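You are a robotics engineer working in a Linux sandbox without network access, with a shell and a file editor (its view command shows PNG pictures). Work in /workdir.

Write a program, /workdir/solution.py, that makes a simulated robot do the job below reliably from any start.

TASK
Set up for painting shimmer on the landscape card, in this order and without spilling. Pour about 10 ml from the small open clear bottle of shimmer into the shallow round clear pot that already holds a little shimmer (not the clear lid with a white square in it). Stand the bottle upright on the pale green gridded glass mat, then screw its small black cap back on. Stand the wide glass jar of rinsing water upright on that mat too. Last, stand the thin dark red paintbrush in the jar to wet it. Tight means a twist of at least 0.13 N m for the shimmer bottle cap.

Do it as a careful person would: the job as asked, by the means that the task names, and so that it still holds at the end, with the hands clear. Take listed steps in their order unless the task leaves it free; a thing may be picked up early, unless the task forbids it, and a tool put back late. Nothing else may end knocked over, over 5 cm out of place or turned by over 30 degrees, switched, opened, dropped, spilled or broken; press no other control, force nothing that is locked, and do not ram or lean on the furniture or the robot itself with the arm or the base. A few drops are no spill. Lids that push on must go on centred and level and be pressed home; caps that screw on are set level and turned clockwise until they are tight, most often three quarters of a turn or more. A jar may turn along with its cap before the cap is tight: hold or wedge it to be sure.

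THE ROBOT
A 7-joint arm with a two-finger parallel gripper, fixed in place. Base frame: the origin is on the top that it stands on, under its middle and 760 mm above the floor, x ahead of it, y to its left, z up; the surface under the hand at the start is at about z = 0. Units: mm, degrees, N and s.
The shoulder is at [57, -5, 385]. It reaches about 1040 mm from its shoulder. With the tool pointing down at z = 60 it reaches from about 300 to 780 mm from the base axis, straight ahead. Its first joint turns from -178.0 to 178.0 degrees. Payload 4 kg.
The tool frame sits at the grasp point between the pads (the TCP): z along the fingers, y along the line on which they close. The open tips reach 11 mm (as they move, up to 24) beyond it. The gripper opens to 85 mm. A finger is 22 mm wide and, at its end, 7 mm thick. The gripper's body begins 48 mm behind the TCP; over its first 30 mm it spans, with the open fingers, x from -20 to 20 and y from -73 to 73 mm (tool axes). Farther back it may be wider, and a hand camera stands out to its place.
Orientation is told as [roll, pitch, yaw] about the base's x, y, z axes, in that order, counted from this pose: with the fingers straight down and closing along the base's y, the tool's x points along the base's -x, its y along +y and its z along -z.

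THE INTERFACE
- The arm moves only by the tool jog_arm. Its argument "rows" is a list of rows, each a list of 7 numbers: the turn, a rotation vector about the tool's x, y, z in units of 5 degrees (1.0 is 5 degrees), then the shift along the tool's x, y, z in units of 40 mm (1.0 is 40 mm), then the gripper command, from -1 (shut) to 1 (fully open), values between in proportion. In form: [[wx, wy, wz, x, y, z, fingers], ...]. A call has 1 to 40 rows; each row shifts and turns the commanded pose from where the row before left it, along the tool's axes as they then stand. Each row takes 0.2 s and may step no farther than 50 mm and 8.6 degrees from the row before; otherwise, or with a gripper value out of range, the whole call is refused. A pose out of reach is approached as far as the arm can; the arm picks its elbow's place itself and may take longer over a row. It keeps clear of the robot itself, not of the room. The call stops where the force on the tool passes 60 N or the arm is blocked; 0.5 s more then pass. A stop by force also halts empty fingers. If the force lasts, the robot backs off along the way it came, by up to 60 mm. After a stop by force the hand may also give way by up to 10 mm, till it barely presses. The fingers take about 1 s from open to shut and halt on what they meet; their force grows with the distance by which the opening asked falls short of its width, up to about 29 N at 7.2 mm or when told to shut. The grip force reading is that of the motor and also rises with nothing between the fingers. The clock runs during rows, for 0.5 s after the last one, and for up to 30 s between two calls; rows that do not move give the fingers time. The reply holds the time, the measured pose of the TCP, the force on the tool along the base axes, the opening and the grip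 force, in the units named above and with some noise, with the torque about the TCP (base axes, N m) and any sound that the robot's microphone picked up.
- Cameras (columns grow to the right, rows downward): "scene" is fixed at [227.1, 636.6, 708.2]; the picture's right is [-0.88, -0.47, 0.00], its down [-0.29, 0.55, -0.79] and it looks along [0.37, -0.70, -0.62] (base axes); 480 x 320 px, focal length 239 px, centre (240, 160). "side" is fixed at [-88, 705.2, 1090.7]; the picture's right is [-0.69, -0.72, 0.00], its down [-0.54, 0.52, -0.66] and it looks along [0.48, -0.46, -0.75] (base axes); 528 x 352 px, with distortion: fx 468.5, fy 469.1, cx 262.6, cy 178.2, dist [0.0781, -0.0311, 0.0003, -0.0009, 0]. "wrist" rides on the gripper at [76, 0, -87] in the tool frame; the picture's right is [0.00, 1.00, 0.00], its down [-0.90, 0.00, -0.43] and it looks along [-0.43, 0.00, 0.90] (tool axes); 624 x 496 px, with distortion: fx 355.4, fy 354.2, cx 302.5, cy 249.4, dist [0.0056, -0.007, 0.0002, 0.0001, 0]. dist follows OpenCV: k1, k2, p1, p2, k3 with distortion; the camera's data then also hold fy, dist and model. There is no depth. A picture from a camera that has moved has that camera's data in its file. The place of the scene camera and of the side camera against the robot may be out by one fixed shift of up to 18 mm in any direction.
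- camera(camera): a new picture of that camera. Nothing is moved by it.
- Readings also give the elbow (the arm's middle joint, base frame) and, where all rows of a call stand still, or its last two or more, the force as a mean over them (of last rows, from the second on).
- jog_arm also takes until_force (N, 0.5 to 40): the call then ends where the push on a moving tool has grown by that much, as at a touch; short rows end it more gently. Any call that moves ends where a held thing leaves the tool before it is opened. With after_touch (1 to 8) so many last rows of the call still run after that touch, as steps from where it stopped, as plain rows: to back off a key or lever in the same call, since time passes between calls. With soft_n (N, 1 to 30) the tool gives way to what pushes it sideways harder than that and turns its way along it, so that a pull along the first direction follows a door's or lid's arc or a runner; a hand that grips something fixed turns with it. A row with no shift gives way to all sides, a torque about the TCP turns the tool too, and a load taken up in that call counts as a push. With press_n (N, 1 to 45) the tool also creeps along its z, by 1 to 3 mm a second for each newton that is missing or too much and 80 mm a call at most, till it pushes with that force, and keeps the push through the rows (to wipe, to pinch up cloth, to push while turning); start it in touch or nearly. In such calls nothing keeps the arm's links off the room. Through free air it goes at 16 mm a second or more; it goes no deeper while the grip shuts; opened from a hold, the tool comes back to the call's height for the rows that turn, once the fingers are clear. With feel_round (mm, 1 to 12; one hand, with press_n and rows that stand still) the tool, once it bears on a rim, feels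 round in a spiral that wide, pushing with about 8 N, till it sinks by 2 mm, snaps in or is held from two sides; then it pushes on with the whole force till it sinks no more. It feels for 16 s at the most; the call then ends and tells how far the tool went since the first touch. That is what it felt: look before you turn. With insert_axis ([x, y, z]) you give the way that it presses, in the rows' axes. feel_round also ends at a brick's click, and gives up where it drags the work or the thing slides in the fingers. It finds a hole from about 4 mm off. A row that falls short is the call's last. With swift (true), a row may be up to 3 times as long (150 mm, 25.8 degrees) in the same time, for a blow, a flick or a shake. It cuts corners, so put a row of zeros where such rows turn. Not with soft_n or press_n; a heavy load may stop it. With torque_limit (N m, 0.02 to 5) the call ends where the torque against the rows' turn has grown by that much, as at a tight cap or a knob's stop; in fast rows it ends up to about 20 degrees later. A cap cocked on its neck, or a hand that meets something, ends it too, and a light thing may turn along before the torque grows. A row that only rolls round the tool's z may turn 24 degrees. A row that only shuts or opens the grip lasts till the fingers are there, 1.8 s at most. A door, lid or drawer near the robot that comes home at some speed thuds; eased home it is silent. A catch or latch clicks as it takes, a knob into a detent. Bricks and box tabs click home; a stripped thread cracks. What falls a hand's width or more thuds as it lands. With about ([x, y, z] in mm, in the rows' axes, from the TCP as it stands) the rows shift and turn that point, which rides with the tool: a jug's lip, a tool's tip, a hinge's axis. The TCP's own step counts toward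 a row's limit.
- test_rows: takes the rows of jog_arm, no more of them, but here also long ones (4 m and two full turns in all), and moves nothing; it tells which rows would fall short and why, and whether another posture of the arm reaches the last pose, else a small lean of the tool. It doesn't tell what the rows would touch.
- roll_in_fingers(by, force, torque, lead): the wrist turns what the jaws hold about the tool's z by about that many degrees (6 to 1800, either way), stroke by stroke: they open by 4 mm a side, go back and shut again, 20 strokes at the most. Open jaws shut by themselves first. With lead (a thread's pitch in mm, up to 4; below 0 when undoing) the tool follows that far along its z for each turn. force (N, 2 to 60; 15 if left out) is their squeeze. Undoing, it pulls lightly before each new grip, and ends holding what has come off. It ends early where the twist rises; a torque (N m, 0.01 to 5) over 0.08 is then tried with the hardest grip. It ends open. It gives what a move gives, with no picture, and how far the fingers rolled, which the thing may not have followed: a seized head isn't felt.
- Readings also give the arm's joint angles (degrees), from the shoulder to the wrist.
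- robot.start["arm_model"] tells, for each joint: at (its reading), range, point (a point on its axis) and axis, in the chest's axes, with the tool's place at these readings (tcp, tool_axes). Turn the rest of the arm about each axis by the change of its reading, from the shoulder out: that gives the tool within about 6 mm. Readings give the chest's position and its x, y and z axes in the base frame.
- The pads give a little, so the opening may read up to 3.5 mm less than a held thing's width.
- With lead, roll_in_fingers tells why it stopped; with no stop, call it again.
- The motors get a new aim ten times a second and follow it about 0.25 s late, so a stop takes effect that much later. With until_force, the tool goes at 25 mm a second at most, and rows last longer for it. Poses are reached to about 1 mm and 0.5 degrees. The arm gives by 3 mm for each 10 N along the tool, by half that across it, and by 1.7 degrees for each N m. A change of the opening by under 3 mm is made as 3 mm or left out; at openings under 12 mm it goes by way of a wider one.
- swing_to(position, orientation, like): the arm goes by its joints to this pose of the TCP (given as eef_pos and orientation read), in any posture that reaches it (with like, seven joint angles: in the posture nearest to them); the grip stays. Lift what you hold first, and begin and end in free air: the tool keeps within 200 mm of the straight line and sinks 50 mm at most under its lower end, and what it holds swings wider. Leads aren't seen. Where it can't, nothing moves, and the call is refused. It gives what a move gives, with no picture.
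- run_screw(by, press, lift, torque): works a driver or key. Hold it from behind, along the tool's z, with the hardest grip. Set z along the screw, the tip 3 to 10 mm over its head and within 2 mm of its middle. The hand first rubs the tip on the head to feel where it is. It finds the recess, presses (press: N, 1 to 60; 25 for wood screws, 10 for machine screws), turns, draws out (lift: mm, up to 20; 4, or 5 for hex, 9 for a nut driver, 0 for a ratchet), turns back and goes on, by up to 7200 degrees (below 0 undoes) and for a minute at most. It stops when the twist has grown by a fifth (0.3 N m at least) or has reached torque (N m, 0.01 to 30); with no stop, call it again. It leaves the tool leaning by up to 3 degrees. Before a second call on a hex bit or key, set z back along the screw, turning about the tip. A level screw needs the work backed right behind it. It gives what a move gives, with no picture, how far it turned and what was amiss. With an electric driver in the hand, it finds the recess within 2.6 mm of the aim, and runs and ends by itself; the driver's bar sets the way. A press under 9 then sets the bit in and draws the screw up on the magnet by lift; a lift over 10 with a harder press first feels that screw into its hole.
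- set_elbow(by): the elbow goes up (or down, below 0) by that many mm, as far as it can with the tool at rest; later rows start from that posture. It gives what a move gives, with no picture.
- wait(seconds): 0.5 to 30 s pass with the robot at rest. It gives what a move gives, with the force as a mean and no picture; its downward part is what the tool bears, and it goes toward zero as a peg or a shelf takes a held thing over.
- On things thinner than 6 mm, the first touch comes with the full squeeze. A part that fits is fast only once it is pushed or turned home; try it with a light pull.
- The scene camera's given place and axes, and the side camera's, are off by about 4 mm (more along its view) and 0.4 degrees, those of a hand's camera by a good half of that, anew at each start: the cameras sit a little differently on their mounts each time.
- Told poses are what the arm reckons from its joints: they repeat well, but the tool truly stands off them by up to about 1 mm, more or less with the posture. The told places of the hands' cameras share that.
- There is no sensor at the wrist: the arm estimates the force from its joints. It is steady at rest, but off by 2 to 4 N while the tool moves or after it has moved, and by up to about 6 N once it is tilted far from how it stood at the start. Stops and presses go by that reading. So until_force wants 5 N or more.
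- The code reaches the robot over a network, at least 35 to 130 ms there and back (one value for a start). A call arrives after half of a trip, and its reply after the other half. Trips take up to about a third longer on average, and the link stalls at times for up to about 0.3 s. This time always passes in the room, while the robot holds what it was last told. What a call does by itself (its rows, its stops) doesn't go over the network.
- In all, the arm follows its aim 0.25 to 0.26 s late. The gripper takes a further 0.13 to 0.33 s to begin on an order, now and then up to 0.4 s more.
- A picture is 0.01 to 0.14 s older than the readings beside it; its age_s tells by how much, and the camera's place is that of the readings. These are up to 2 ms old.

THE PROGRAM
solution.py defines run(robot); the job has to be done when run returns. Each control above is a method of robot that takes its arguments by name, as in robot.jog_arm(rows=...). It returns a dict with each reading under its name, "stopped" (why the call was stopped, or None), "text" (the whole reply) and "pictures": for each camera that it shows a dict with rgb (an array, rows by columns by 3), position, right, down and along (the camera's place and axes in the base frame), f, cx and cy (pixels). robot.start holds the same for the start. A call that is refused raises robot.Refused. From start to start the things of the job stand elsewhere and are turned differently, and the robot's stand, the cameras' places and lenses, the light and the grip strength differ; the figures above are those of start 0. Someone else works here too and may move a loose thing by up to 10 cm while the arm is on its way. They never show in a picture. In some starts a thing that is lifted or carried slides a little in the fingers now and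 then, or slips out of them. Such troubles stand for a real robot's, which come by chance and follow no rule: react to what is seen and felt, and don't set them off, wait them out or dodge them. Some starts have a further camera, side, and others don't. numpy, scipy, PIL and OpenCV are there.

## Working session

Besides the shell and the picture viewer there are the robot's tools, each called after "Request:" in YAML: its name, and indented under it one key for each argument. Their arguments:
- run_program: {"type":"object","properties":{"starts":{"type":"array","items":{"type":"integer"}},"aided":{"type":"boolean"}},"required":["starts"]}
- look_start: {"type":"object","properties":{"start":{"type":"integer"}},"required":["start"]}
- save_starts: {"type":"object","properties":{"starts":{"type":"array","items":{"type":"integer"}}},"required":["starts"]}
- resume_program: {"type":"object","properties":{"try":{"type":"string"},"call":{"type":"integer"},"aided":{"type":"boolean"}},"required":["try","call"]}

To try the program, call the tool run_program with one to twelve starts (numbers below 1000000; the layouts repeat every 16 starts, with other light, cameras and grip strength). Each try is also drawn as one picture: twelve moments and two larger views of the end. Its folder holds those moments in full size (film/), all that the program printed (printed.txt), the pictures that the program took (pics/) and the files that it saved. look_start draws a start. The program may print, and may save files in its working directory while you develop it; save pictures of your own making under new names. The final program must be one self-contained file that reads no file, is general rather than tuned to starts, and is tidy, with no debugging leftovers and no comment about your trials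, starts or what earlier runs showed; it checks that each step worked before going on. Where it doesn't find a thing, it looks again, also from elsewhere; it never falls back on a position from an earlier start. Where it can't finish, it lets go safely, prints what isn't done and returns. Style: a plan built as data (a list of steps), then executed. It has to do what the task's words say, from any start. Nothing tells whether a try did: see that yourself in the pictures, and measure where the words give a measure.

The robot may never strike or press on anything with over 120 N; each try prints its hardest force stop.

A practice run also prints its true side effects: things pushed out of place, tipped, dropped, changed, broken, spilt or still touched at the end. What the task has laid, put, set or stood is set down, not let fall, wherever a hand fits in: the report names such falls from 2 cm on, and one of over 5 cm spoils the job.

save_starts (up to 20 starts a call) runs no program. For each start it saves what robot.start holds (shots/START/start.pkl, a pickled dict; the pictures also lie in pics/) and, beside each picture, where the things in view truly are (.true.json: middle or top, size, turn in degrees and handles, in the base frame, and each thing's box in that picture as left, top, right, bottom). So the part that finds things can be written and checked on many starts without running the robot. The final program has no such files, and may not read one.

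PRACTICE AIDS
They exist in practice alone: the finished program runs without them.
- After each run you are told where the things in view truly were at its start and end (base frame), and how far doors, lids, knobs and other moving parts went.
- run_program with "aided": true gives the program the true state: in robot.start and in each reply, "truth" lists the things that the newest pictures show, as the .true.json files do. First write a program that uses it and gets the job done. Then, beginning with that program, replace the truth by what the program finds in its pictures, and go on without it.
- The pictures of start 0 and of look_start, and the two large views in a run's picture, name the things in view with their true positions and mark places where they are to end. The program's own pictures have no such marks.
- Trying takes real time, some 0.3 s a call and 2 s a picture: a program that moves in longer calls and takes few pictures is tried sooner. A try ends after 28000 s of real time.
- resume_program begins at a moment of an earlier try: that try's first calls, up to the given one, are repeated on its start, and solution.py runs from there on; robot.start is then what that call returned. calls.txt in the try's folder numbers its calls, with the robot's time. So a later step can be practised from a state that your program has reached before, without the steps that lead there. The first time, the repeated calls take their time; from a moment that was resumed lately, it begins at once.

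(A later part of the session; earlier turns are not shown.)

Request:
run_program:
  starts: [1600,2401,3202,4803,6404,8005,16006,32007,48008,64009,80010,160011]
  aided: true

```text
start 1600: the program ran to its end; ended at 443 s after 209 calls; force stops 0; side effects: none; picture: runs/034_start1600/film.png
truly, at the start (base frame, mm): shimmer bottle middle [727.0, 102.0, 37.0], turned 4.0 degrees; clear shimmer pot middle [464.0, 205.0, 15.0], turned 30.0 degrees; glass craft mat middle [370.0, 111.0, 3.0], turned -45.0 degrees; rinsing jar middle [632.0, 446.0, 37.0], turned -133.0 degrees; fine red paintbrush middle [279.0, 144.0, 7.0], turned 4.0 degrees; landscape card middle [415.0, 78.0, 7.0], turned -91.0 degrees; white mixing cup middle [559.0, 255.0, 20.0], turned -45.0 degrees; clear pot lid middle [649.0, 37.0, 5.0], turned -179.0 degrees; cloud stencil pack middle [527.0, -72.0, 4.0], turned -36.0 degrees; small glaze swatch middle [650.0, 34.0, 3.0], turned -16.0 degrees; ochre pastel lid middle [229.0, 338.0, 12.0], turned 41.0 degrees; ochre pastel pan middle [229.0, 338.0, 7.0], turned 41.0 degrees; with love foam sticker middle [647.0, 336.0, 1.0], turned -42.0 degrees; peach pastel lid middle [289.0, 407.0, 12.0], turned 58.0 degrees; red rubber stamp strip middle [545.0, -82.0, 2.0], turned -54.0 degrees; peach pastel pan middle [289.0, 407.0, 7.0], turned 58.0 degrees
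truly, at the end (base frame, mm): shimmer bottle middle [392.0, 257.0, 42.0], turned -41.0 degrees; clear shimmer pot middle [464.0, 205.0, 15.0], turned 30.0 degrees; glass craft mat middle [370.0, 111.0, 3.0], turned -45.0 degrees; rinsing jar middle [533.0, 115.0, 42.0], turned 137.0 degrees; fine red paintbrush middle [551.0, 97.0, 78.0], turned 134.0 degrees; cloud stencil pack middle [527.0, -72.0, 4.0], turned -36.0 degrees; landscape card middle [415.0, 78.0, 7.0], turned -91.0 degrees; red rubber stamp strip middle [545.0, -82.0, 2.0], turned -54.0 degrees; clear pot lid middle [649.0, 37.0, 5.0], turned -179.0 degrees; small glaze swatch middle [650.0, 34.0, 3.0], turned -16.0 degrees; shimmer bottle cap middle [392.0, 257.0, 75.0], turned -119.0 degrees; white mixing cup middle [559.0, 255.0, 20.0], turned -45.0 degrees; navy card middle [608.0, -268.0, 0.0], turned 41.0 degrees; bead jar lid middle [810.0, 216.0, 44.0], turned -45.0 degrees; small bead dish middle [739.0, 273.0, 12.0], turned -45.0 degrees; with love foam sticker middle [647.0, 336.0, 1.0], turned -42.0 degrees
survey #32 77s; pour #80 181s; stand_bottle #80 0s; seat_cap #102 45s; screw_cap #146 80s; stand_jar #175 110s; wet_brush #209 60s

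start 2401: the program ran to its end; ended at 409 s after 203 calls; force stops 0; side effects: none; picture: runs/034_start2401/film.png
truly, at the start (base frame, mm): shimmer bottle middle [549.0, 626.0, 37.0], turned -102.0 degrees; clear shimmer pot middle [468.0, 452.0, 15.0], turned 110.0 degrees; glass craft mat middle [333.0, 390.0, 3.0], turned 0.0 degrees; rinsing jar middle [285.0, 735.0, 37.0], turned 109.0 degrees; fine red paintbrush middle [211.0, 419.0, 7.0], turned 65.0 degrees; ochre pastel lid middle [73.0, 451.0, 12.0], turned 86.0 degrees; ochre pastel pan middle [73.0, 451.0, 7.0], turned 86.0 degrees; landscape card middle [388.0, 398.0, 7.0], turned -46.0 degrees; peach pastel lid middle [67.0, 542.0, 12.0], turned 103.0 degrees; peach pastel pan middle [67.0, 542.0, 7.0], turned 103.0 degrees; sealed leaf stamp pack middle [110.0, 808.0, 390.0], turned 0.0 degrees; empty cellophane sleeve middle [1.0, 342.0, 1.0], its own corners [[-24.0, 269.0, 0.0], [58.0, 289.0, 1.0], [26.0, 415.0, 2.0], [-56.0, 395.0, 2.0]], 100% lying open; white mixing cup middle [365.0, 625.0, 20.0], turned 0.0 degrees; blue paintbrush middle [80.0, 623.0, 9.0], turned 0.0 degrees
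truly, at the end (base frame, mm): shimmer bottle middle [354.0, 517.0, 42.0], turned 93.0 degrees; clear shimmer pot middle [468.0, 452.0, 15.0], turned 110.0 degrees; glass craft mat middle [333.0, 390.0, 3.0], turned 0.0 degrees; rinsing jar middle [311.0, 318.0, 42.0], turned 67.0 degrees; fine red paintbrush middle [322.0, 295.0, 78.0], turned 112.0 degrees; shimmer bottle cap middle [354.0, 517.0, 75.0], turned -136.0 degrees; ochre pastel lid middle [73.0, 451.0, 12.0], turned 86.0 degrees; landscape card middle [388.0, 398.0, 7.0], turned -46.0 degrees; ochre pastel pan middle [73.0, 451.0, 7.0], turned 86.0 degrees; empty cellophane sleeve middle [1.0, 342.0, 1.0], its own corners [[-24.0, 269.0, 0.0], [58.0, 289.0, 1.0], [26.0, 415.0, 2.0], [-56.0, 395.0, 2.0]], 100% lying open; peach pastel lid middle [67.0, 542.0, 12.0], turned 103.0 degrees; peach pastel pan middle [67.0, 542.0, 7.0], turned 103.0 degrees; white mixing cup middle [365.0, 625.0, 20.0], turned 0.0 degrees; blue paintbrush middle [80.0, 623.0, 9.0], turned 0.0 degrees; white brush tray middle [80.0, 645.0, 7.0], turned 0.0 degrees; cloud stencil pack middle [574.0, 372.0, 4.0], turned 9.0 degrees
survey #32 57s; pour #76 168s; stand_bottle #76 0s; seat_cap #98 43s; screw_cap #140 82s; stand_jar #171 95s; wet_brush #203 51s

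start 3202: the program ran to its end; ended at 498 s after 233 calls; force stops 0; side effects: none; picture: runs/034_start3202/film.png
truly, at the start (base frame, mm): shimmer bottle middle [594.0, 583.0, 37.0], turned 79.0 degrees; clear shimmer pot middle [299.0, 437.0, 15.0], turned 49.0 degrees; glass craft mat middle [383.0, 290.0, 3.0], turned 0.0 degrees; rinsing jar middle [307.0, 658.0, 37.0], turned 72.0 degrees; fine red paintbrush middle [318.0, 165.0, 7.0], turned 170.0 degrees; landscape card middle [438.0, 298.0, 7.0], turned -46.0 degrees; cloud stencil pack middle [624.0, 272.0, 4.0], turned 9.0 degrees; red rubber stamp strip middle [644.0, 277.0, 2.0], turned -9.0 degrees; clear pot lid middle [633.0, 435.0, 5.0], turned -134.0 degrees; small glaze swatch middle [636.0, 434.0, 3.0], turned 28.0 degrees; white mixing cup middle [415.0, 525.0, 20.0], turned 0.0 degrees; shimmer bottle cap middle [500.0, 30.0, 7.0], turned 0.0 degrees
truly, at the end (base frame, mm): shimmer bottle middle [253.0, 359.0, 42.0], turned 40.0 degrees; clear shimmer pot middle [299.0, 437.0, 15.0], turned 49.0 degrees; glass craft mat middle [383.0, 290.0, 3.0], turned 0.0 degrees; rinsing jar middle [387.0, 406.0, 42.0], turned 73.0 degrees; fine red paintbrush middle [411.0, 416.0, 78.0], turned -159.0 degrees; shimmer bottle cap middle [253.0, 359.0, 75.0], turned 171.0 degrees; peach pastel lid middle [117.0, 442.0, 12.0], turned 103.0 degrees; peach pastel pan middle [117.0, 442.0, 7.0], turned 103.0 degrees; ochre pastel lid middle [123.0, 351.0, 12.0], turned 86.0 degrees; ochre pastel pan middle [123.0, 351.0, 7.0], turned 86.0 degrees; blue paintbrush middle [130.0, 523.0, 9.0], turned 0.0 degrees; white brush tray middle [130.0, 545.0, 7.0], turned 0.0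 degrees; yellow paintbrush middle [130.0, 560.0, 8.0], turned 0.0 degrees; brush pot middle [190.0, 665.0, 48.0], turned 0.0 degrees; white mixing cup middle [415.0, 525.0, 20.0], turned 0.0 degrees; empty cellophane sleeve middle [51.0, 242.0, 1.0], its own corners [[26.0, 169.0, 0.0], [108.0, 189.0, 1.0], [76.0, 315.0, 2.0], [-6.0, 295.0, 2.0]], 100% lying open
survey #32 65s; pour #81 163s; stand_bottle #81 0s; seat_cap #108 44s; screw_cap #152 86s; Setback: there is no safe way for the rinsing jar.; stand_jar #201 297s; wet_brush #233 44s

start 4803: the program ran to its end; ended at 468 s after 235 calls; force stops 0; side effects: none; picture: runs/034_start4803/film.png
truly, at the start (base frame, mm): shimmer bottle middle [489.0, 568.0, 37.0], turned 20.0 degrees; clear shimmer pot middle [508.0, 458.0, 15.0], turned 103.0 degrees; glass craft mat middle [383.0, 340.0, 3.0], turned 0.0 degrees; rinsing jar middle [306.0, 740.0, 37.0], turned 71.0 degrees; fine red paintbrush middle [292.0, 410.0, 7.0], turned -85.0 degrees; ochre pastel lid middle [123.0, 401.0, 12.0], turned 86.0 degrees; ochre pastel pan middle [123.0, 401.0, 7.0], turned 86.0 degrees; peach pastel lid middle [117.0, 492.0, 12.0], turned 103.0 degrees; peach pastel pan middle [117.0, 492.0, 7.0], turned 103.0 degrees; landscape card middle [438.0, 348.0, 7.0], turned -46.0 degrees; empty cellophane sleeve middle [51.0, 292.0, 1.0], its own corners [[26.0, 219.0, 0.0], [108.0, 239.0, 1.0], [76.0, 365.0, 2.0], [-6.0, 345.0, 2.0]], 100% lying open; sealed leaf stamp pack middle [160.0, 758.0, 390.0], turned 0.0 degrees; blue paintbrush middle [130.0, 573.0, 9.0], turned 0.0 degrees; white mixing cup middle [415.0, 575.0, 20.0], turned 0.0 degrees; white brush tray middle [130.0, 595.0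, 7.0], turned 0.0 degrees; yellow paintbrush middle [130.0, 610.0, 8.0], turned 0.0 degrees
truly, at the end (base frame, mm): shimmer bottle middle [418.0, 472.0, 42.0], turned -31.0 degrees; clear shimmer pot middle [508.0, 458.0, 15.0], turned 103.0 degrees; glass craft mat middle [383.0, 340.0, 3.0], turned 0.0 degrees; rinsing jar middle [357.0, 272.0, 42.0], turned 72.0 degrees; fine red paintbrush middle [333.0, 280.0, 78.0], turned -17.0 degrees; landscape card middle [438.0, 348.0, 7.0], turned -46.0 degrees; shimmer bottle cap middle [418.0, 472.0, 75.0], turned -65.0 degrees; cloud stencil pack middle [624.0, 322.0, 4.0], turned 9.0 degrees; red rubber stamp strip middle [644.0, 327.0, 2.0], turned -9.0 degrees; ochre pastel lid middle [123.0, 401.0, 12.0], turned 86.0 degrees; ochre pastel pan middle [123.0, 401.0, 7.0], turned 86.0 degrees; empty cellophane sleeve middle [51.0, 292.0, 1.0], its own corners [[26.0, 219.0, 0.0], [108.0, 239.0, 1.0], [76.0, 365.0, 2.0], [-6.0, 345.0, 2.0]], 100% lying open
survey #32 44s; pour #109 250s; stand_bottle #109 0s; seat_cap #132 41s; screw_cap #172 77s; stand_jar #201 148s; wet_brush #235 54s

start 6404: the program ran to its end; ended at 441 s after 226 calls; force stops 0; side effects: none; picture: runs/034_start6404/film.png
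truly, at the start (base frame, mm): shimmer bottle middle [578.0, 170.0, 37.0], turned 7.0 degrees; clear shimmer pot middle [379.0, 509.0, 15.0], turned -153.0 degrees; glass craft mat middle [290.0, 467.0, 3.0], turned -90.0 degrees; rinsing jar middle [574.0, 527.0, 37.0], turned -142.0 degrees; fine red paintbrush middle [317.0, 598.0, 7.0], turned 176.0 degrees; clear pot lid middle [435.0, 217.0, 5.0], turned 136.0 degrees; small glaze swatch middle [434.0, 214.0, 3.0], turned -62.0 degrees; white mixing cup middle [525.0, 435.0, 20.0], turned -90.0 degrees; bead jar lid middle [675.0, 230.0, 44.0], turned -90.0 degrees; landscape card middle [298.0, 412.0, 7.0], turned -136.0 degrees; cloud stencil pack middle [272.0, 226.0, 4.0], turned -81.0 degrees; small bead dish middle [665.0, 320.0, 12.0], turned -90.0 degrees; red rubber stamp strip middle [277.0, 206.0, 2.0], turned -99.0 degrees; bead jar middle [675.0, 230.0, 23.0], turned -90.0 degrees; with love foam sticker middle [645.0, 430.0, 1.0], turned -87.0 degrees; get well foam sticker middle [675.0, 430.0, 1.0], turned -87.0 degrees
truly, at the end (base frame, mm): shimmer bottle middle [428.0, 437.0, 42.0], turned -129.0 degrees; clear shimmer pot middle [379.0, 509.0, 15.0], turned -153.0 degrees; glass craft mat middle [290.0, 467.0, 3.0], turned -90.0 degrees; rinsing jar middle [223.0, 494.0, 42.0], turned -101.0 degrees; fine red paintbrush middle [247.0, 485.0, 78.0], turned 161.0 degrees; landscape card middle [298.0, 412.0, 7.0], turned -136.0 degrees; shimmer bottle cap middle [428.0, 437.0, 75.0], turned 134.0 degrees; cloud stencil pack middle [272.0, 226.0, 4.0], turned -81.0 degrees; red rubber stamp strip middle [277.0, 206.0, 2.0], turned -99.0 degrees; ochre pastel lid middle [351.0, 727.0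, 12.0], turned -4.0 degrees; ochre pastel pan middle [351.0, 727.0, 7.0], turned -4.0 degrees; empty cellophane sleeve middle [242.0, 799.0, 1.0], its own corners [[169.0, 824.0, 0.0], [190.0, 742.0, 1.0], [316.0, 774.0, 2.0], [295.0, 856.0, 2.0]], 100% lying open
survey #32 67s; pour #77 157s; stand_bottle #77 0s; seat_cap #103 42s; screw_cap #143 74s; stand_jar #172 300s; Setback: the red paintbrush is not in the fingers.; wet_brush #226 71s

start 8005: the program ran to its end; ended at 501 s after 242 calls; force stops 0; side effects: none; picture: runs/034_start8005/film.png
truly, at the start (base frame, mm): shimmer bottle middle [619.0, 683.0, 37.0], turned -116.0 degrees; clear shimmer pot middle [190.0, 441.0, 15.0], turned -158.0 degrees; glass craft mat middle [283.0, 390.0, 3.0], turned 0.0 degrees; rinsing jar middle [209.0, 777.0, 37.0], turned -61.0 degrees; fine red paintbrush middle [235.0, 261.0, 7.0], turned -147.0 degrees; sealed leaf stamp pack middle [60.0, 808.0, 390.0], turned 0.0 degrees; ochre pastel lid middle [23.0, 451.0, 12.0], turned 86.0 degrees; ochre pastel pan middle [23.0, 451.0, 7.0], turned 86.0 degrees; peach pastel lid middle [17.0, 542.0, 12.0], turned 103.0 degrees; peach pastel pan middle [17.0, 542.0, 7.0], turned 103.0 degrees; empty cellophane sleeve middle [-49.0, 342.0, 1.0], its own corners [[-74.0, 269.0, 0.0], [8.0, 289.0, 1.0], [-24.0, 415.0, 2.0], [-106.0, 395.0, 2.0]], 100% lying open; blue paintbrush middle [30.0, 623.0, 9.0], turned 0.0 degrees; blank card middle [-175.0, 490.0, 0.0], turned 88.0 degrees; white brush tray middle [30.0, 645.0, 7.0], turned 0.0 degrees; black ink pad lid middle [-150.0, 635.0, 14.0], turned 3.0 degrees; yellow paintbrush middle [30.0, 660.0, 8.0], turned 0.0 degrees
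truly, at the end (base frame, mm): shimmer bottle middle [220.0, 519.0, 42.0], turned 137.0 degrees; clear shimmer pot middle [190.0, 441.0, 15.0], turned -158.0 degrees; glass craft mat middle [283.0, 390.0, 3.0], turned 0.0 degrees; rinsing jar middle [418.0, 449.0, 42.0], turned -61.0 degrees; fine red paintbrush middle [442.0, 457.0, 78.0], turned -159.0 degrees; landscape card middle [338.0, 398.0, 7.0], turned -46.0 degrees; shimmer bottle cap middle [220.0, 519.0, 75.0], turned -163.0 degrees; cloud stencil pack middle [524.0, 372.0, 4.0], turned 9.0 degrees; red rubber stamp strip middle [544.0, 377.0, 2.0], turned -9.0 degrees; clear pot lid middle [533.0, 535.0, 5.0], turned -134.0 degrees; small glaze swatch middle [536.0, 534.0, 3.0], turned 28.0 degrees; white mixing cup middle [315.0, 625.0, 20.0], turned 0.0 degrees; ochre pastel lid middle [23.0, 451.0, 12.0], turned 86.0 degrees; ochre pastel pan middle [23.0, 451.0, 7.0], turned 86.0 degrees; navy card middle [720.0, 290.0, 0.0], turned 86.0 degrees
survey #34 67s; Setback: the bottle has slid in the fingers.; pour #114 210s; stand_bottle #114 0s; seat_cap #142 48s; screw_cap #182 66s; stand_jar #210 95s; wet_brush #242 53s

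start 16006: the program ran to its end; ended at 460 s after 229 calls; force stops 0; side effects: none; picture: runs/034_start16006/film.png
truly, at the start (base frame, mm): shimmer bottle middle [501.0, 650.0, 37.0], turned -39.0 degrees; clear shimmer pot middle [125.0, 370.0, 15.0], turned 118.0 degrees; glass craft mat middle [233.0, 340.0, 3.0], turned 0.0 degrees; rinsing jar middle [151.0, 718.0, 37.0], turned 82.0 degrees; fine red paintbrush middle [277.0, 243.0, 7.0], turned -22.0 degrees; sealed leaf stamp pack middle [10.0, 758.0, 390.0], turned 0.0 degrees; peach pastel lid middle [-33.0, 492.0, 12.0], turned 103.0 degrees; ochre pastel lid middle [-27.0, 401.0, 12.0], turned 86.0 degrees; peach pastel pan middle [-33.0, 492.0, 7.0], turned 103.0 degrees; ochre pastel pan middle [-27.0, 401.0, 7.0], turned 86.0 degrees; blue paintbrush middle [-20.0, 573.0, 9.0], turned 0.0 degrees; white brush tray middle [-20.0, 595.0, 7.0], turned 0.0 degrees; yellow paintbrush middle [-20.0, 610.0, 8.0], turned 0.0 degrees; empty cellophane sleeve middle [-99.0, 292.0, 1.0], its own corners [[-124.0, 219.0, 0.0], [-42.0, 239.0, 1.0], [-74.0, 365.0, 2.0], [-156.0, 345.0, 2.0]], 100% lying open; black ink pad lid middle [-200.0, 585.0, 14.0], turned 3.0 degrees; blank card middle [-225.0, 440.0, 0.0], turned 88.0 degrees
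truly, at the end (base frame, mm): shimmer bottle middle [182.0, 439.0, 42.0], turned -40.0 degrees; clear shimmer pot middle [125.0, 370.0, 15.0], turned 118.0 degrees; glass craft mat middle [233.0, 340.0, 3.0], turned 0.0 degrees; rinsing jar middle [344.0, 454.0, 42.0], turned 87.0 degrees; fine red paintbrush middle [324.0, 470.0, 78.0], turned -31.0 degrees; shimmer bottle cap middle [182.0, 439.0, 75.0], turned -108.0 degrees; landscape card middle [289.0, 349.0, 7.0], turned -46.0 degrees; cloud stencil pack middle [474.0, 322.0, 4.0], turned 9.0 degrees; white mixing cup middle [265.0, 575.0, 20.0], turned 0.0 degrees; red rubber stamp strip middle [494.0, 327.0, 2.0], turned -9.0 degrees; clear pot lid middle [483.0, 485.0, 5.0], turned -134.0 degrees; small glaze swatch middle [486.0, 484.0, 3.0], turned 28.0 degrees; ochre pastel lid middle [-27.0, 401.0, 12.0], turned 86.0 degrees; ochre pastel pan middle [-27.0, 401.0, 7.0], turned 86.0 degrees; with love foam sticker middle [270.0, 695.0, 1.0], turned 3.0 degrees; peach pastel lid middle [-33.0, 492.0, 12.0], turned 103.0 degrees
survey #34 72s; pour #79 192s; stand_bottle #79 0s; seat_cap #107 51s; screw_cap #149 70s; stand_jar #177 185s; Setback: the arm did not get through (stopped in row 11: the held thing left the tool; the commanded pose is n; wet_brush #229 64s

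start 32007: the program ran to its end; ended at 385 s after 201 calls; force stops 0; side effects: none; picture: runs/034_start32007/film.png
truly, at the start (base frame, mm): shimmer bottle middle [298.0, 684.0, 37.0], turned 168.0 degrees; clear shimmer pot middle [520.0, 266.0, 15.0], turned -47.0 degrees; glass craft mat middle [383.0, 390.0, 3.0], turned 0.0 degrees; rinsing jar middle [293.0, 769.0, 37.0], turned -80.0 degrees; fine red paintbrush middle [310.0, 337.0, 7.0], turned -83.0 degrees; ochre pastel lid middle [123.0, 451.0, 12.0], turned 86.0 degrees; ochre pastel pan middle [123.0, 451.0, 7.0], turned 86.0 degrees; sealed leaf stamp pack middle [160.0, 808.0, 390.0], turned 0.0 degrees; peach pastel lid middle [117.0, 542.0, 12.0], turned 103.0 degrees; peach pastel pan middle [117.0, 542.0, 7.0], turned 103.0 degrees; empty cellophane sleeve middle [51.0, 342.0, 1.0], its own corners [[26.0, 269.0, 0.0], [108.0, 289.0, 1.0], [76.0, 415.0, 2.0], [-6.0, 395.0, 2.0]], 100% lying open; blue paintbrush middle [130.0, 623.0, 9.0], turned 0.0 degrees; white brush tray middle [130.0, 645.0, 7.0], turned 0.0 degrees
truly, at the end (base frame, mm): shimmer bottle middle [435.0, 259.0, 42.0], turned -48.0 degrees; clear shimmer pot middle [520.0, 266.0, 15.0], turned -47.0 degrees; glass craft mat middle [383.0, 390.0, 3.0], turned 0.0 degrees; rinsing jar middle [292.0, 508.0, 42.0], turned -37.0 degrees; fine red paintbrush middle [278.0, 529.0, 78.0], turned -55.0 degrees; ochre pastel lid middle [123.0, 451.0, 12.0], turned 86.0 degrees; shimmer bottle cap middle [435.0, 259.0, 75.0], turned -155.0 degrees; ochre pastel pan middle [123.0, 451.0, 7.0], turned 86.0 degrees; landscape card middle [438.0, 398.0, 7.0], turned -46.0 degrees; peach pastel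 lid middle [117.0, 542.0, 12.0], turned 103.0 degrees; peach pastel pan middle [117.0, 542.0, 7.0], turned 103.0 degrees; empty cellophane sleeve middle [51.0, 342.0, 1.0], its own corners [[26.0, 269.0, 0.0], [108.0, 289.0, 1.0], [76.0, 415.0, 2.0], [-6.0, 395.0, 2.0]], 100% lying open; white mixing cup middle [415.0, 625.0, 20.0], turned 0.0 degrees; blue paintbrush middle [130.0, 623.0, 9.0], turned 0.0 degrees; white brush tray middle [130.0, 645.0, 7.0], turned 0.0 degrees; yellow paintbrush middle [130.0, 660.0, 8.0], turned 0.0 degrees
survey #34 65s; pour #80 161s; stand_bottle #80 0s; seat_cap #99 28s; screw_cap #141 86s; stand_jar #171 48s; wet_brush #201 38s

start 48008: the program ran to its end; ended at 562 s after 252 calls; force stops 0; side effects: none; picture: runs/034_start48008/film.png
truly, at the start (base frame, mm): shimmer bottle middle [520.0, 579.0, 37.0], turned 93.0 degrees; clear shimmer pot middle [193.0, 440.0, 15.0], turned -108.0 degrees; glass craft mat middle [283.0, 290.0, 3.0], turned 0.0 degrees; rinsing jar middle [223.0, 561.0, 37.0], turned 84.0 degrees; fine red paintbrush middle [252.0, 176.0, 7.0], turned -143.0 degrees; white mixing cup middle [315.0, 525.0, 20.0], turned 0.0 degrees; landscape card middle [338.0, 298.0, 7.0], turned -46.0 degrees; ochre pastel lid middle [23.0, 351.0, 12.0], turned 86.0 degrees; peach pastel lid middle [17.0, 442.0, 12.0], turned 103.0 degrees; ochre pastel pan middle [23.0, 351.0, 7.0], turned 86.0 degrees; peach pastel pan middle [17.0, 442.0, 7.0], turned 103.0 degrees; sealed leaf stamp pack middle [60.0, 708.0, 390.0], turned 0.0 degrees; blue paintbrush middle [30.0, 523.0, 9.0], turned 0.0 degrees; with love foam sticker middle [320.0, 645.0, 1.0], turned 3.0 degrees; white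 brush tray middle [30.0, 545.0, 7.0], turned 0.0 degrees; yellow paintbrush middle [30.0, 560.0, 8.0], turned 0.0 degrees
truly, at the end (base frame, mm): shimmer bottle middle [271.0, 400.0, 42.0], turned -35.0 degrees; clear shimmer pot middle [193.0, 440.0, 15.0], turned -108.0 degrees; glass craft mat middle [283.0, 290.0, 3.0], turned 0.0 degrees; rinsing jar middle [408.0, 414.0, 42.0], turned 83.0 degrees; fine red paintbrush middle [432.0, 423.0, 78.0], turned -160.0 degrees; shimmer bottle cap middle [271.0, 400.0, 75.0], turned 141.0 degrees; landscape card middle [338.0, 298.0, 7.0], turned -46.0 degrees; white mixing cup middle [315.0, 525.0, 20.0], turned 0.0 degrees; cloud stencil pack middle [524.0, 272.0, 4.0], turned 9.0 degrees; red rubber stamp strip middle [544.0, 277.0, 2.0], turned -9.0 degrees; clear pot lid middle [533.0, 435.0, 5.0], turned -134.0 degrees; small glaze swatch middle [536.0, 434.0, 3.0], turned 28.0 degrees; with love foam sticker middle [320.0, 645.0, 1.0], turned 3.0 degrees; ochre pastel lid middle [23.0, 351.0, 12.0], turned 86.0 degrees; ochre pastel pan middle [23.0, 351.0, 7.0], turned 86.0 degrees; small bead dish middle [430.0, 665.0, 12.0], turned 0.0 degrees
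survey #32 58s; pour #117 260s; stand_bottle #117 0s; seat_cap #146 52s; screw_cap #188 74s; stand_jar #220 261s; wet_brush #252 47s

start 64009: the program ran to its end; ended at 430 s after 223 calls; force stops 0; side effects: none; picture: runs/034_start64009/film.png
truly, at the start (base frame, mm): shimmer bottle middle [342.0, 511.0, 37.0], turned 94.0 degrees; clear shimmer pot middle [520.0, 210.0, 15.0], turned -48.0 degrees; glass craft mat middle [383.0, 290.0, 3.0], turned 0.0 degrees; rinsing jar middle [337.0, 646.0, 37.0], turned 95.0 degrees; fine red paintbrush middle [295.0, 243.0, 7.0], turned 47.0 degrees; shimmer bottle cap middle [500.0, 30.0, 7.0], turned 0.0 degrees; red rubber stamp strip middle [644.0, 277.0, 2.0], turned -9.0 degrees; cloud stencil pack middle [624.0, 272.0, 4.0], turned 9.0 degrees; landscape card middle [438.0, 298.0, 7.0], turned -46.0 degrees
truly, at the end (base frame, mm): shimmer bottle middle [431.0, 178.0, 42.0], turned -110.0 degrees; clear shimmer pot middle [520.0, 210.0, 15.0], turned -47.0 degrees; glass craft mat middle [383.0, 290.0, 3.0], turned 0.0 degrees; rinsing jar middle [337.0, 406.0, 42.0], turned 95.0 degrees; fine red paintbrush middle [316.0, 420.0, 78.0], turned -33.0 degrees; shimmer bottle cap middle [431.0, 178.0, 75.0], turned -168.0 degrees; landscape card middle [438.0, 298.0, 7.0], turned -46.0 degrees; ochre pastel lid middle [123.0, 351.0, 12.0], turned 86.0 degrees; ochre pastel pan middle [123.0, 351.0, 7.0], turned 86.0 degrees; peach pastel lid middle [117.0, 442.0, 12.0], turned 103.0 degrees; peach pastel pan middle [117.0, 442.0, 7.0], turned 103.0 degrees; white mixing cup middle [415.0, 525.0, 20.0], turned 0.0 degrees; empty cellophane sleeve middle [51.0, 242.0, 1.0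], its own corners [[26.0, 169.0, 0.0], [108.0, 189.0, 1.0], [76.0, 315.0, 2.0], [-6.0, 295.0, 2.0]], 100% lying open; blue paintbrush middle [130.0, 523.0, 9.0], turned 0.0 degrees; white brush tray middle [130.0, 545.0, 7.0], turned 0.0 degrees; yellow paintbrush middle [130.0, 560.0, 8.0], turned 0.0 degrees
survey #34 76s; pour #84 159s; stand_bottle #84 0s; seat_cap #103 27s; screw_cap #145 81s; stand_jar #173 183s; Setback: the red paintbrush is not in the fingers.; wet_brush #223 63s

start 80010: the program ran to its end; ended at 656 s after 318 calls; force stops 0; side effects: none; picture: runs/034_start80010/film.png
truly, at the start (base frame, mm): shimmer bottle middle [678.0, 511.0, 37.0], turned 167.0 degrees; clear shimmer pot middle [432.0, 184.0, 15.0], turned 109.0 degrees; glass craft mat middle [333.0, 290.0, 3.0], turned 0.0 degrees; rinsing jar middle [270.0, 643.0, 37.0], turned -34.0 degrees; fine red paintbrush middle [290.0, 159.0, 7.0], turned 18.0 degrees; shimmer bottle cap middle [450.0, 30.0, 7.0], turned 0.0 degrees; cloud stencil pack middle [574.0, 272.0, 4.0], turned 9.0 degrees; landscape card middle [388.0, 298.0, 7.0], turned -46.0 degrees; red rubber stamp strip middle [594.0, 277.0, 2.0], turned -9.0 degrees; clear pot lid middle [583.0, 435.0, 5.0], turned -134.0 degrees; small glaze swatch middle [586.0, 434.0, 3.0], turned 28.0 degrees; navy card middle [770.0, 190.0, 0.0], turned 86.0 degrees
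truly, at the end (base frame, mm): shimmer bottle middle [468.0, 364.0, 42.0], turned 61.0 degrees; clear shimmer pot middle [432.0, 184.0, 15.0], turned 109.0 degrees; glass craft mat middle [333.0, 290.0, 3.0], turned 0.0 degrees; rinsing jar middle [261.0, 406.0, 42.0], turned 13.0 degrees; fine red paintbrush middle [240.0, 419.0, 78.0], turned -27.0 degrees; landscape card middle [388.0, 298.0, 7.0], turned -46.0 degrees; ochre pastel lid middle [73.0, 351.0, 12.0], turned 86.0 degrees; shimmer bottle cap middle [468.0, 364.0, 75.0], turned -128.0 degrees; ochre pastel pan middle [73.0, 351.0, 7.0], turned 86.0 degrees; peach pastel lid middle [67.0, 442.0, 12.0], turned 103.0 degrees; peach pastel pan middle [67.0, 442.0, 7.0], turned 103.0 degrees; white mixing cup middle [365.0, 525.0, 20.0], turned 0.0 degrees; empty cellophane sleeve middle [1.0, 242.0, 1.0], its own corners [[-24.0, 169.0, 0.0], [58.0, 189.0, 1.0], [26.0, 315.0, 2.0], [-56.0, 295.0, 2.0]], 100% lying open; blue paintbrush middle [80.0, 523.0, 9.0], turned 0.0 degrees; white brush tray middle [80.0, 545.0, 7.0], turned 0.0 degrees; yellow paintbrush middle [80.0, 560.0, 8.0], turned 0.0 degrees
truly, parts that move: heat tool switch slides from 0 (shut) to 12 (open) mm: 0 at the start, 0 to 0 on the way, 0 at the end
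survey #32 65s; Setback: the shimmer pot does not stay in its place.; pour #174 381s; stand_bottle #174 0s; seat_cap #195 42s; screw_cap #237 85s; Setback: the arm did not get through (stopped in row 9: the held thing left the tool; the commanded pose is no; stand_jar #286 76s; wet_brush #318 42s

start 160011: the program ran to its end; ended at 445 s after 215 calls; force stops 0; side effects: none; picture: runs/034_start160011/film.png
truly, at the start (base frame, mm): shimmer bottle middle [475.0, 560.0, 37.0], turned 8.0 degrees; clear shimmer pot middle [143.0, 409.0, 15.0], turned 157.0 degrees; glass craft mat middle [283.0, 290.0, 3.0], turned 0.0 degrees; rinsing jar middle [214.0, 607.0, 37.0], turned -158.0 degrees; fine red paintbrush middle [226.0, 191.0, 7.0], turned 148.0 degrees; shimmer bottle cap middle [400.0, 30.0, 7.0], turned 0.0 degrees; landscape card middle [338.0, 298.0, 7.0], turned -46.0 degrees; cloud stencil pack middle [524.0, 272.0, 4.0], turned 9.0 degrees; red rubber stamp strip middle [544.0, 277.0, 2.0], turned -9.0 degrees; clear pot lid middle [533.0, 435.0, 5.0], turned -134.0 degrees; small glaze swatch middle [536.0, 434.0, 3.0], turned 28.0 degrees
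truly, at the end (base frame, mm): shimmer bottle middle [225.0, 378.0, 42.0], turned -25.0 degrees; clear shimmer pot middle [143.0, 409.0, 15.0], turned 157.0 degrees; glass craft mat middle [283.0, 290.0, 3.0], turned 0.0 degrees; rinsing jar middle [393.0, 407.0, 42.0], turned -157.0 degrees; fine red paintbrush middle [416.0, 416.0, 78.0], turned -158.0 degrees; shimmer bottle cap middle [225.0, 378.0, 75.0], turned 112.0 degrees; landscape card middle [338.0, 298.0, 7.0], turned -46.0 degrees; cloud stencil pack middle [524.0, 272.0, 4.0], turned 9.0 degrees; red rubber stamp strip middle [544.0, 277.0, 2.0], turned -9.0 degrees; clear pot lid middle [533.0, 435.0, 5.0], turned -134.0 degrees; small glaze swatch middle [536.0, 434.0, 3.0], turned 28.0 degrees; white mixing cup middle [315.0, 525.0, 20.0], turned 0.0 degrees; with love foam sticker middle [320.0, 645.0, 1.0], turned 3.0 degrees; ochre pastel lid middle [23.0, 351.0, 12.0], turned 86.0 degrees; ochre pastel pan middle [23.0, 351.0, 7.0], turned 86.0 degrees; small bead dish middle [430.0, 665.0, 12.0], turned 0.0 degrees
survey #32 72s; pour #79 182s; stand_bottle #79 0s; seat_cap #107 51s; screw_cap #151 78s; stand_jar #183 50s; wet_brush #215 52s
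```

```bash
cd /workdir && for s in 6404 64009 16006; do echo == $s; n=$(grep -n "^Setback" runs/034_start$s/log.txt | tail -1 | cut -d: -f1); sed -n "$((n-9)),$((n+14))p" runs/034_start$s/log.txt | sed -E 's/ q \[[^]]*\]//; s/ M \[[^]]*\]//; s/ mean force.*//' | cut -c1-190; done
```

```text
== 6404
#179 jog_arm  10 t 368.7 [345.8, 596.7, 116.9] [-0.1, -0.2, 175.7] F [1.1, 0.6, -0.4] gap 85.2 0.1
#180 camera wrist wet_brush:reach_for
  SPOT paintbrush 8 ok  [-1.3  1. ]
#181 jog_arm  1 t 370.7 [346.2, 596.8, 117.3] [-0.2, -0.2, 175.7] F [1.2, 0.1, -0.9] gap 21.6 0.1
#182 jog_arm  2 t 371.7 [344.4, 597.6, 56.9] [-0.1, -0.3, 176.2] F [0.9, 0.6, 0.5] gap 21.6 0.2
#183 jog_arm {'until_force': 10} 5 t 373.4 [344.2, 597.3, 31.3] [0.2, 0.2, 176.2] F [0.2, 1.6, -0.2] gap 21.6 0.1
#184 jog_arm {'until_force': 6} 3 t 374.9 [344.5, 597.7, 29.3] [0.2, 0.1, 176.2] F [0.1, 0.8, 0.3] gap 21.6 0.0 stopped in row 3: the force on the tool changed by as much as was asked; the c
#185 jog_arm  2 t 375.9 [344.5, 597.8, 29.2] [0.1, 0.1, 176.2] F [-0.1, 0.3, 2.0] gap 21.6 0.0
#186 jog_arm  1 t 377.4 [344.7, 598.1, 29.0] [0.0, 0.1, 176.2] F [1.0, 2.6, 1.8] gap 0.0 20.0
Setback: the red paintbrush is not in the fingers.
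#187 wait {'seconds': 1} 0 t 379.1 [344.7, 598.1, 29.0] [0.0, 0.1, 176.2] F [1.0, 2.8, 2.0] gap 0.0 20.0
#188 jog_arm  1 t 380.3 [344.0, 597.2, 29.2] [0.0, 0.1, 176.1] F [0.6, 2.0, 3.2] gap 22.1 0.1
#189 jog_arm  6 t 382.1 [344.1, 597.1, 113.2] [0.0, 0.1, 176.1] F [0.5, 1.0, -0.3] gap 22.1 0.3
#190 jog_arm  1 t 384.0 [343.8, 597.2, 112.7] [0.0, 0.1, 176.2] F [0.8, 1.3, 0.4] gap 85.2 0.0
#192 jog_arm  8 t 386.5 [220.2, 574.7, 131.5] [0.1, 30.8, -165.5] F [0.0, 1.5, 0.5] gap 85.2 0.0
#193 camera wrist wet_brush/paintbrush:close_views
  SPOT paintbrush 30 MISS  [65.8 31. ]
  SPOT paintbrush 130.0 ok  [-0.5  0.7]
#195 jog_arm  4 t 388.5 [154.2, 544.7, 131.7] [0.1, 30.8, -165.5] F [1.0, 0.2, 0.6] gap 85.2 0.0
#196 camera wrist wet_brush/paintbrush:close_views
  SPOT paintbrush 30 ok  [0.1 0.9]
  PLAN red paintbrush 2 s
#198 jog_arm  8 t 391.9 [290.8, 570.8, 116.7] [0.0, 0.0, -179.1] F [-0.2, 1.4, -0.4] gap 85.2 0.0
#199 camera wrist wet_brush:reach_for
== 64009
#178 jog_arm  10 t 368.0 [275.6, 222.4, 116.1] [0.2, 0.0, 46.8] F [0.6, -0.9, 1.6] gap 85.1 0.0
#179 camera wrist wet_brush:reach_for
  SPOT paintbrush 8 ok  [0.4 0.5]
#180 jog_arm  1 t 369.9 [275.7, 222.3, 116.4] [0.2, -0.1, 46.8] F [0.4, -0.5, 1.5] gap 22.0 0.0
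#181 jog_arm  2 t 370.8 [275.0, 222.2, 56.7] [0.2, 0.0, 46.8] F [1.3, 0.0, 2.5] gap 22.0 0.1
#182 jog_arm {'until_force': 10} 5 t 372.4 [275.6, 221.8, 32.8] [0.2, -0.1, 46.8] F [2.1, -0.4, 1.7] gap 22.0 0.2
#183 jog_arm {'until_force': 6} 3 t 373.7 [275.4, 221.9, 28.9] [0.2, -0.1, 46.8] F [0.4, 0.7, 1.8] gap 22.0 0.1 stopped in row 3: the force on the tool changed by as much as was asked; the c
#184 jog_arm  2 t 374.7 [275.4, 221.9, 28.9] [0.2, 0.0, 46.8] F [-1.1, 0.2, 4.0] gap 21.6 0.0
#185 jog_arm  1 t 376.2 [276.1, 222.3, 29.0] [0.0, 0.0, 46.8] F [0.9, -0.7, 4.8] gap 0.0 32.0
Setback: the red paintbrush is not in the fingers.
#186 wait {'seconds': 1} 0 t 377.9 [276.1, 222.3, 29.0] [0.0, 0.0, 46.8] F [0.8, -0.7, 5.0] gap 0.0 32.0
#187 jog_arm  1 t 379.2 [276.4, 222.1, 29.2] [0.0, 0.0, 46.8] F [0.4, -1.5, 4.2] gap 21.6 0.0
#188 jog_arm  6 t 381.0 [275.5, 222.5, 112.9] [0.0, 0.0, 46.8] F [1.6, 0.0, -1.0] gap 22.0 0.0
#189 jog_arm  1 t 382.8 [275.4, 222.4, 113.2] [0.0, 0.0, 46.8] F [1.9, -0.1, -0.9] gap 85.1 0.1
#191 jog_arm  10 t 385.4 [301.9, 242.8, 165.0] [0.0, -5.4, -7.0] F [1.1, -1.6, 2.0] gap 84.8 0.1
#192 camera wrist wet_brush/paintbrush:close_views
  SPOT paintbrush 30 MISS  [17.7 67.2]
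  SPOT paintbrush 130.0 ok  [0.7 0.3]
#194 jog_arm  4 t 387.1 [285.1, 175.4, 165.4] [0.0, -5.4, -7.0] F [1.7, -0.2, 2.1] gap 84.8 0.1
#195 camera wrist wet_brush/paintbrush:close_views
  SPOT paintbrush 30 ok  [0.6 0.2]
  PLAN red paintbrush 4 s
#197 jog_arm  9 t 391.1 [263.1, 164.8, 115.7] [0.2, 0.1, 37.8] F [0.7, -0.1, 1.9] gap 84.8 0.0
#198 camera wrist wet_brush:reach_for
== 16006
  SPOT paintbrush 8 ok  [ 0.8 -0.2]
#186 jog_arm  1 t 400.3 [249.9, 254.5, 116.9] [0.2, -0.1, -22.8] F [-0.5, 1.1, 1.4] gap 22.1 0.0
#187 jog_arm  2 t 401.4 [251.1, 254.2, 56.7] [-0.1, 0.0, -22.8] F [-0.4, 0.1, 0.8] gap 22.1 0.0 stops so far: 1
#188 jog_arm {'until_force': 10} 5 t 402.9 [251.4, 254.8, 31.8] [-0.1, 0.0, -22.8] F [0.0, -0.1, 0.9] gap 22.1 0.0 stops so far: 1
#189 jog_arm {'until_force': 6} 3 t 404.2 [251.4, 254.6, 29.0] [0.0, 0.0, -22.8] F [-0.7, 0.4, -0.2] gap 22.1 0.1 stops so far: 1 stopped in row 3: the force on the tool changed by as much a
#190 jog_arm  2 t 405.2 [251.4, 254.6, 29.0] [0.0, 0.0, -22.8] F [-0.7, 0.3, 2.1] gap 22.1 0.0 stops so far: 1
#191 jog_arm  1 t 407.0 [251.2, 254.7, 29.1] [0.1, 0.0, -22.7] F [-0.5, 0.4, 3.4] gap 4.4 29.1
#194 jog_arm  4 t 408.7 [251.5, 253.9, 46.3] [0.1, 0.0, -22.8] F [-0.7, 1.0, -0.6] gap 4.4 28.5 stops so far: 1
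#195 jog_arm  27 t 411.3 [304.3, 317.8, 78.0] [0.0, -0.1, -31.7] F [-0.8, 0.6, -0.8] gap 0.0 26.3 stops so far: 1 stopped in row 11: the held thing left the tool; the commanded pose is now t
Setback: the arm did not get through (stopped in row 11: the held thing left the tool; the commanded pose is now the measured one).
#196 wait {'seconds': 1} 0 t 412.9 [304.3, 317.7, 78.0] [-0.1, -0.1, -31.7] F [-0.9, 1.0, -1.6] gap 0.0 26.4
#197 jog_arm  1 t 414.2 [304.3, 317.7, 77.9] [-0.1, -0.1, -31.7] F [-0.9, 1.0, -1.6] gap 22.1 0.0
#198 jog_arm  6 t 416.0 [304.3, 317.5, 163.4] [-0.1, -0.1, -31.7] F [-0.4, 0.3, -0.6] gap 22.1 0.1 stops so far: 1
#199 jog_arm  1 t 417.7 [304.4, 317.6, 163.2] [-0.1, -0.1, -31.8] F [-0.4, 0.4, -0.6] gap 85.3 0.0
#201 jog_arm  8 t 419.9 [335.6, 303.9, 165.4] [0.2, -5.1, 12.9] F [0.2, 1.3, 1.9] gap 85.3 0.1 stops so far: 1
#202 camera wrist wet_brush/paintbrush:close_views
  SPOT paintbrush 30 ok  [0.9 0.3]
  PLAN red paintbrush 1 s
#204 jog_arm  9 t 422.9 [300.1, 315.6, 116.9] [0.0, -0.1, -32.0] F [0.2, 0.7, 0.6] gap 85.3 0.0 stops so far: 1
#205 camera wrist wet_brush:reach_for
  SPOT paintbrush 8 ok  [ 1.4 -0.1]
#206 jog_arm  1 t 424.8 [300.2, 315.5, 117.0] [0.1, -0.1, -32.0] F [0.3, 0.7, 0.7] gap 21.6 0.1
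#207 jog_arm  2 t 425.9 [301.2, 315.4, 57.1] [0.0, -0.1, -32.0] F [-0.1, -0.4, 1.2] gap 21.6 0.1 stops so far: 1
#208 jog_arm {'until_force': 10} 6 t 427.6 [300.8, 315.5, 32.1] [0.0, -0.1, -32.0] F [-0.9, 1.6, 0.5] gap 21.6 0.0 stops so far: 1
```

```bash
cd /workdir && grep -n "SPOT\|NOTE\|Setback\|HELD" runs/034_start80010/log.txt | sed -n 1,90p | cut -c1-130; grep -h "NOTE level" runs/034_*/log.txt | grep -v "poured 0.0" | tr '\n' ';'
```

```text
23:  SPOT bottle 600 ok [0.88, 0.49] [ 3. -1.]
24:  SPOT cap 600 ok [0.83, 0.28] [ 0.2 -1.2]
25:  SPOT pot 600 ok [0.79, 0.32] [0.8 0. ]
26:  SPOT jar 600 ok [0.83, 0.28] [1.5 0.2]
27:  SPOT paintbrush 600 ok  [2.8 0.7]
32:  SPOT bottle 30 ok [1.02] [ 1.  -0.8]
33:  NOTE level 36.55 poured 0.0
36:  SPOT pot 30 ok [0.86, 0.17] [ 0.2 -1.2]
42:  SPOT bottle 8 ok [0.95] [2.  0.2]
48:  HELD shimmer bottle [-1.  -0.8 -1.4] 0 0
54:  HELD shimmer bottle [-1.2  0.2 -1.4] 0 0
55:  NOTE bring shimmer pot 0.61
56:  SPOT pot 20 ok [0.5] [ 1.5 -0.5]
58:  HELD shimmer bottle [-1.2  0.2 -1.4] 0 0
59:  NOTE neck (array([-0.5,  0. ,  1. ]), np.float32(0.595755), np.float32(0.46109086))
62:  HELD shimmer bottle [-0.9 -0.3 -1. ] 50 50
63:  NOTE neck (array([-0.5,  0. ,  1. ]), np.float32(0.4884407), np.float32(0.48707485))
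66:  NOTE tilt 84.44 84.2
79:  SPOT bottle 30 ok [0.89] [ 1.4 -0.9]
80:  NOTE level 27.51 poured 8.41
86:  SPOT bottle 8 ok [0.9] [ 0.9 -0.1]
92:  HELD shimmer bottle [-1.  -0.2 -1.4] 0 0
97:  HELD shimmer bottle [-0.4  0.2 -1.6] 0 0
98:  NOTE bring shimmer pot 0.45
99:  SPOT pot 130.0 ok [0.88, 0.38] [-30.2  60.2]
104:  HELD shimmer bottle [-0.6  0.1 -1.2] 0 0
105:  NOTE bring shimmer pot 0.04
106:  SPOT pot 130.0 ok [0.72, 0.4] [-90.5  88.8]
111:  HELD shimmer bottle [-0.4 -0.  -1.6] 0 0
112:  NOTE bring shimmer pot 0.18
113:  SPOT pot 130.0 ok [0.76, 0.35] [-155.5  108.2]
114:Setback: the shimmer pot does not stay in its place.
129:  SPOT bottle 30 ok [0.85] [ 2.1 -0.3]
130:  NOTE level 28.67 poured 7.32
133:  SPOT pot 30 MISS [] [-155.5  108.2]
134:  SPOT pot 130.0 MISS [0.23, 0.22] [-155.5  108.2]
143:  SPOT pot 260.0 ok [0.57, 0.28] [ 3.  -3.2]
146:  SPOT pot 30 ok [0.93, 0.17] [ 1.  -0.2]
152:  SPOT bottle 8 ok [0.55] [1.1 0.2]
158:  HELD shimmer bottle [ 0.4 -1.   0.4] 0 0
164:  HELD shimmer bottle [ 1.  -0.1 -0.1] 1 0
165:  NOTE bring shimmer pot 0.73
166:  SPOT pot 20 ok [0.62] [-1.   0.5]
168:  HELD shimmer bottle [ 1.  -0.1 -0.1] 1 0
169:  NOTE neck (array([0., 0., 0.]), np.float32(0.63475907), np.float32(0.4901916))
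172:  HELD shimmer bottle [ 1.1 -0.5 -0.5] 50 50
173:  NOTE neck (array([0., 0., 0.]), np.float32(0.68934166), np.float32(0.48376536))
176:  NOTE tilt 85.11 85.3
189:  SPOT bottle 30 ok [0.82, 0.17] [-0.3  0.4]
190:  NOTE level 26.84 poured 9.03
193:  SPOT cap 30 ok [0.95] [-0.5  0.8]
199:  SPOT cap 8 ok [0.99] [ 0.2 -1. ]
208:  HELD cap [-0.7 -0.9 -3.5] 0 0
209:  NOTE bring shimmer bottle 0.92
213:  HELD cap [-0.6 -0.5 -3.2] 0 0
214:  NOTE cap [ 1.   0.1 62.8] [[0.7, 66.0, -0.5, 3.2], [3.5, 74.0, 4.1, 11.2]]
221:  NOTE cap off -1.4
232:  NOTE cap off -0.0
242:  NOTE cap top 101.9 0.0
251:  NOTE turned 7.0 0.0
255:  NOTE turned 13.0 0.0
266:  SPOT bottle 30 ok [0.91] [0.9 0.3]
271:  SPOT jar 30 ok [0.62, 0.1] [0.8 1.2]
277:  SPOT jar 8 ok [1.08] [0.2 0.8]
283:Setback: the arm did not get through (stopped in row 9: the held thing left the tool; the commanded pose is now the measured o
292:  SPOT jar 30 ok [0.7, 0.13] [0.6 1.2]
298:  SPOT jar 8 ok [1.08] [0.6 0.2]
313:  SPOT jar 30 ok [0.71, 0.22] [1.  1.6]
316:  SPOT paintbrush 30 ok  [0.7 0.1]
322:  SPOT paintbrush 8 ok  [1.5 0.2]
333:  HELD red paintbrush [ 1.6 -0.6  0.4] 1 0
334:  NOTE bring rinsing jar 1.04
346:  SPOT jar 30 ok [0.69, 0.28] [1.8 1.6]
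347:survey #32 65s; Setback: the shimmer pot does not stay in its place.; pour #174 381s; stand_bottle #174 0s; seat_cap #195 42s;
  NOTE level 24.28 poured 10.2;  NOTE level 28.58 poured 11.59;  NOTE level 32.4 poured 10.42;  NOTE level 32.41 poured 11.97;  NOTE level 31.1 poured 10.31;  NOTE level 25.46 poured 10.44;  NOTE level 26.05 poured 8.43;  NOTE level 25.51 poured 8.94;  NOTE level 28.34 poured 8.28;  NOTE level 27.19 poured 9.34;  NOTE level 25.55 poured 10.71;  NOTE level 27.52 poured 9.25;  NOTE level 27.51 poured 8.41;  NOTE level 28.67 poured 7.32;  NOTE level 26.84 poured 9.03;  NOTE level 42.66 poured 0.84;  NOTE level 33.36 poured 9.48;
```

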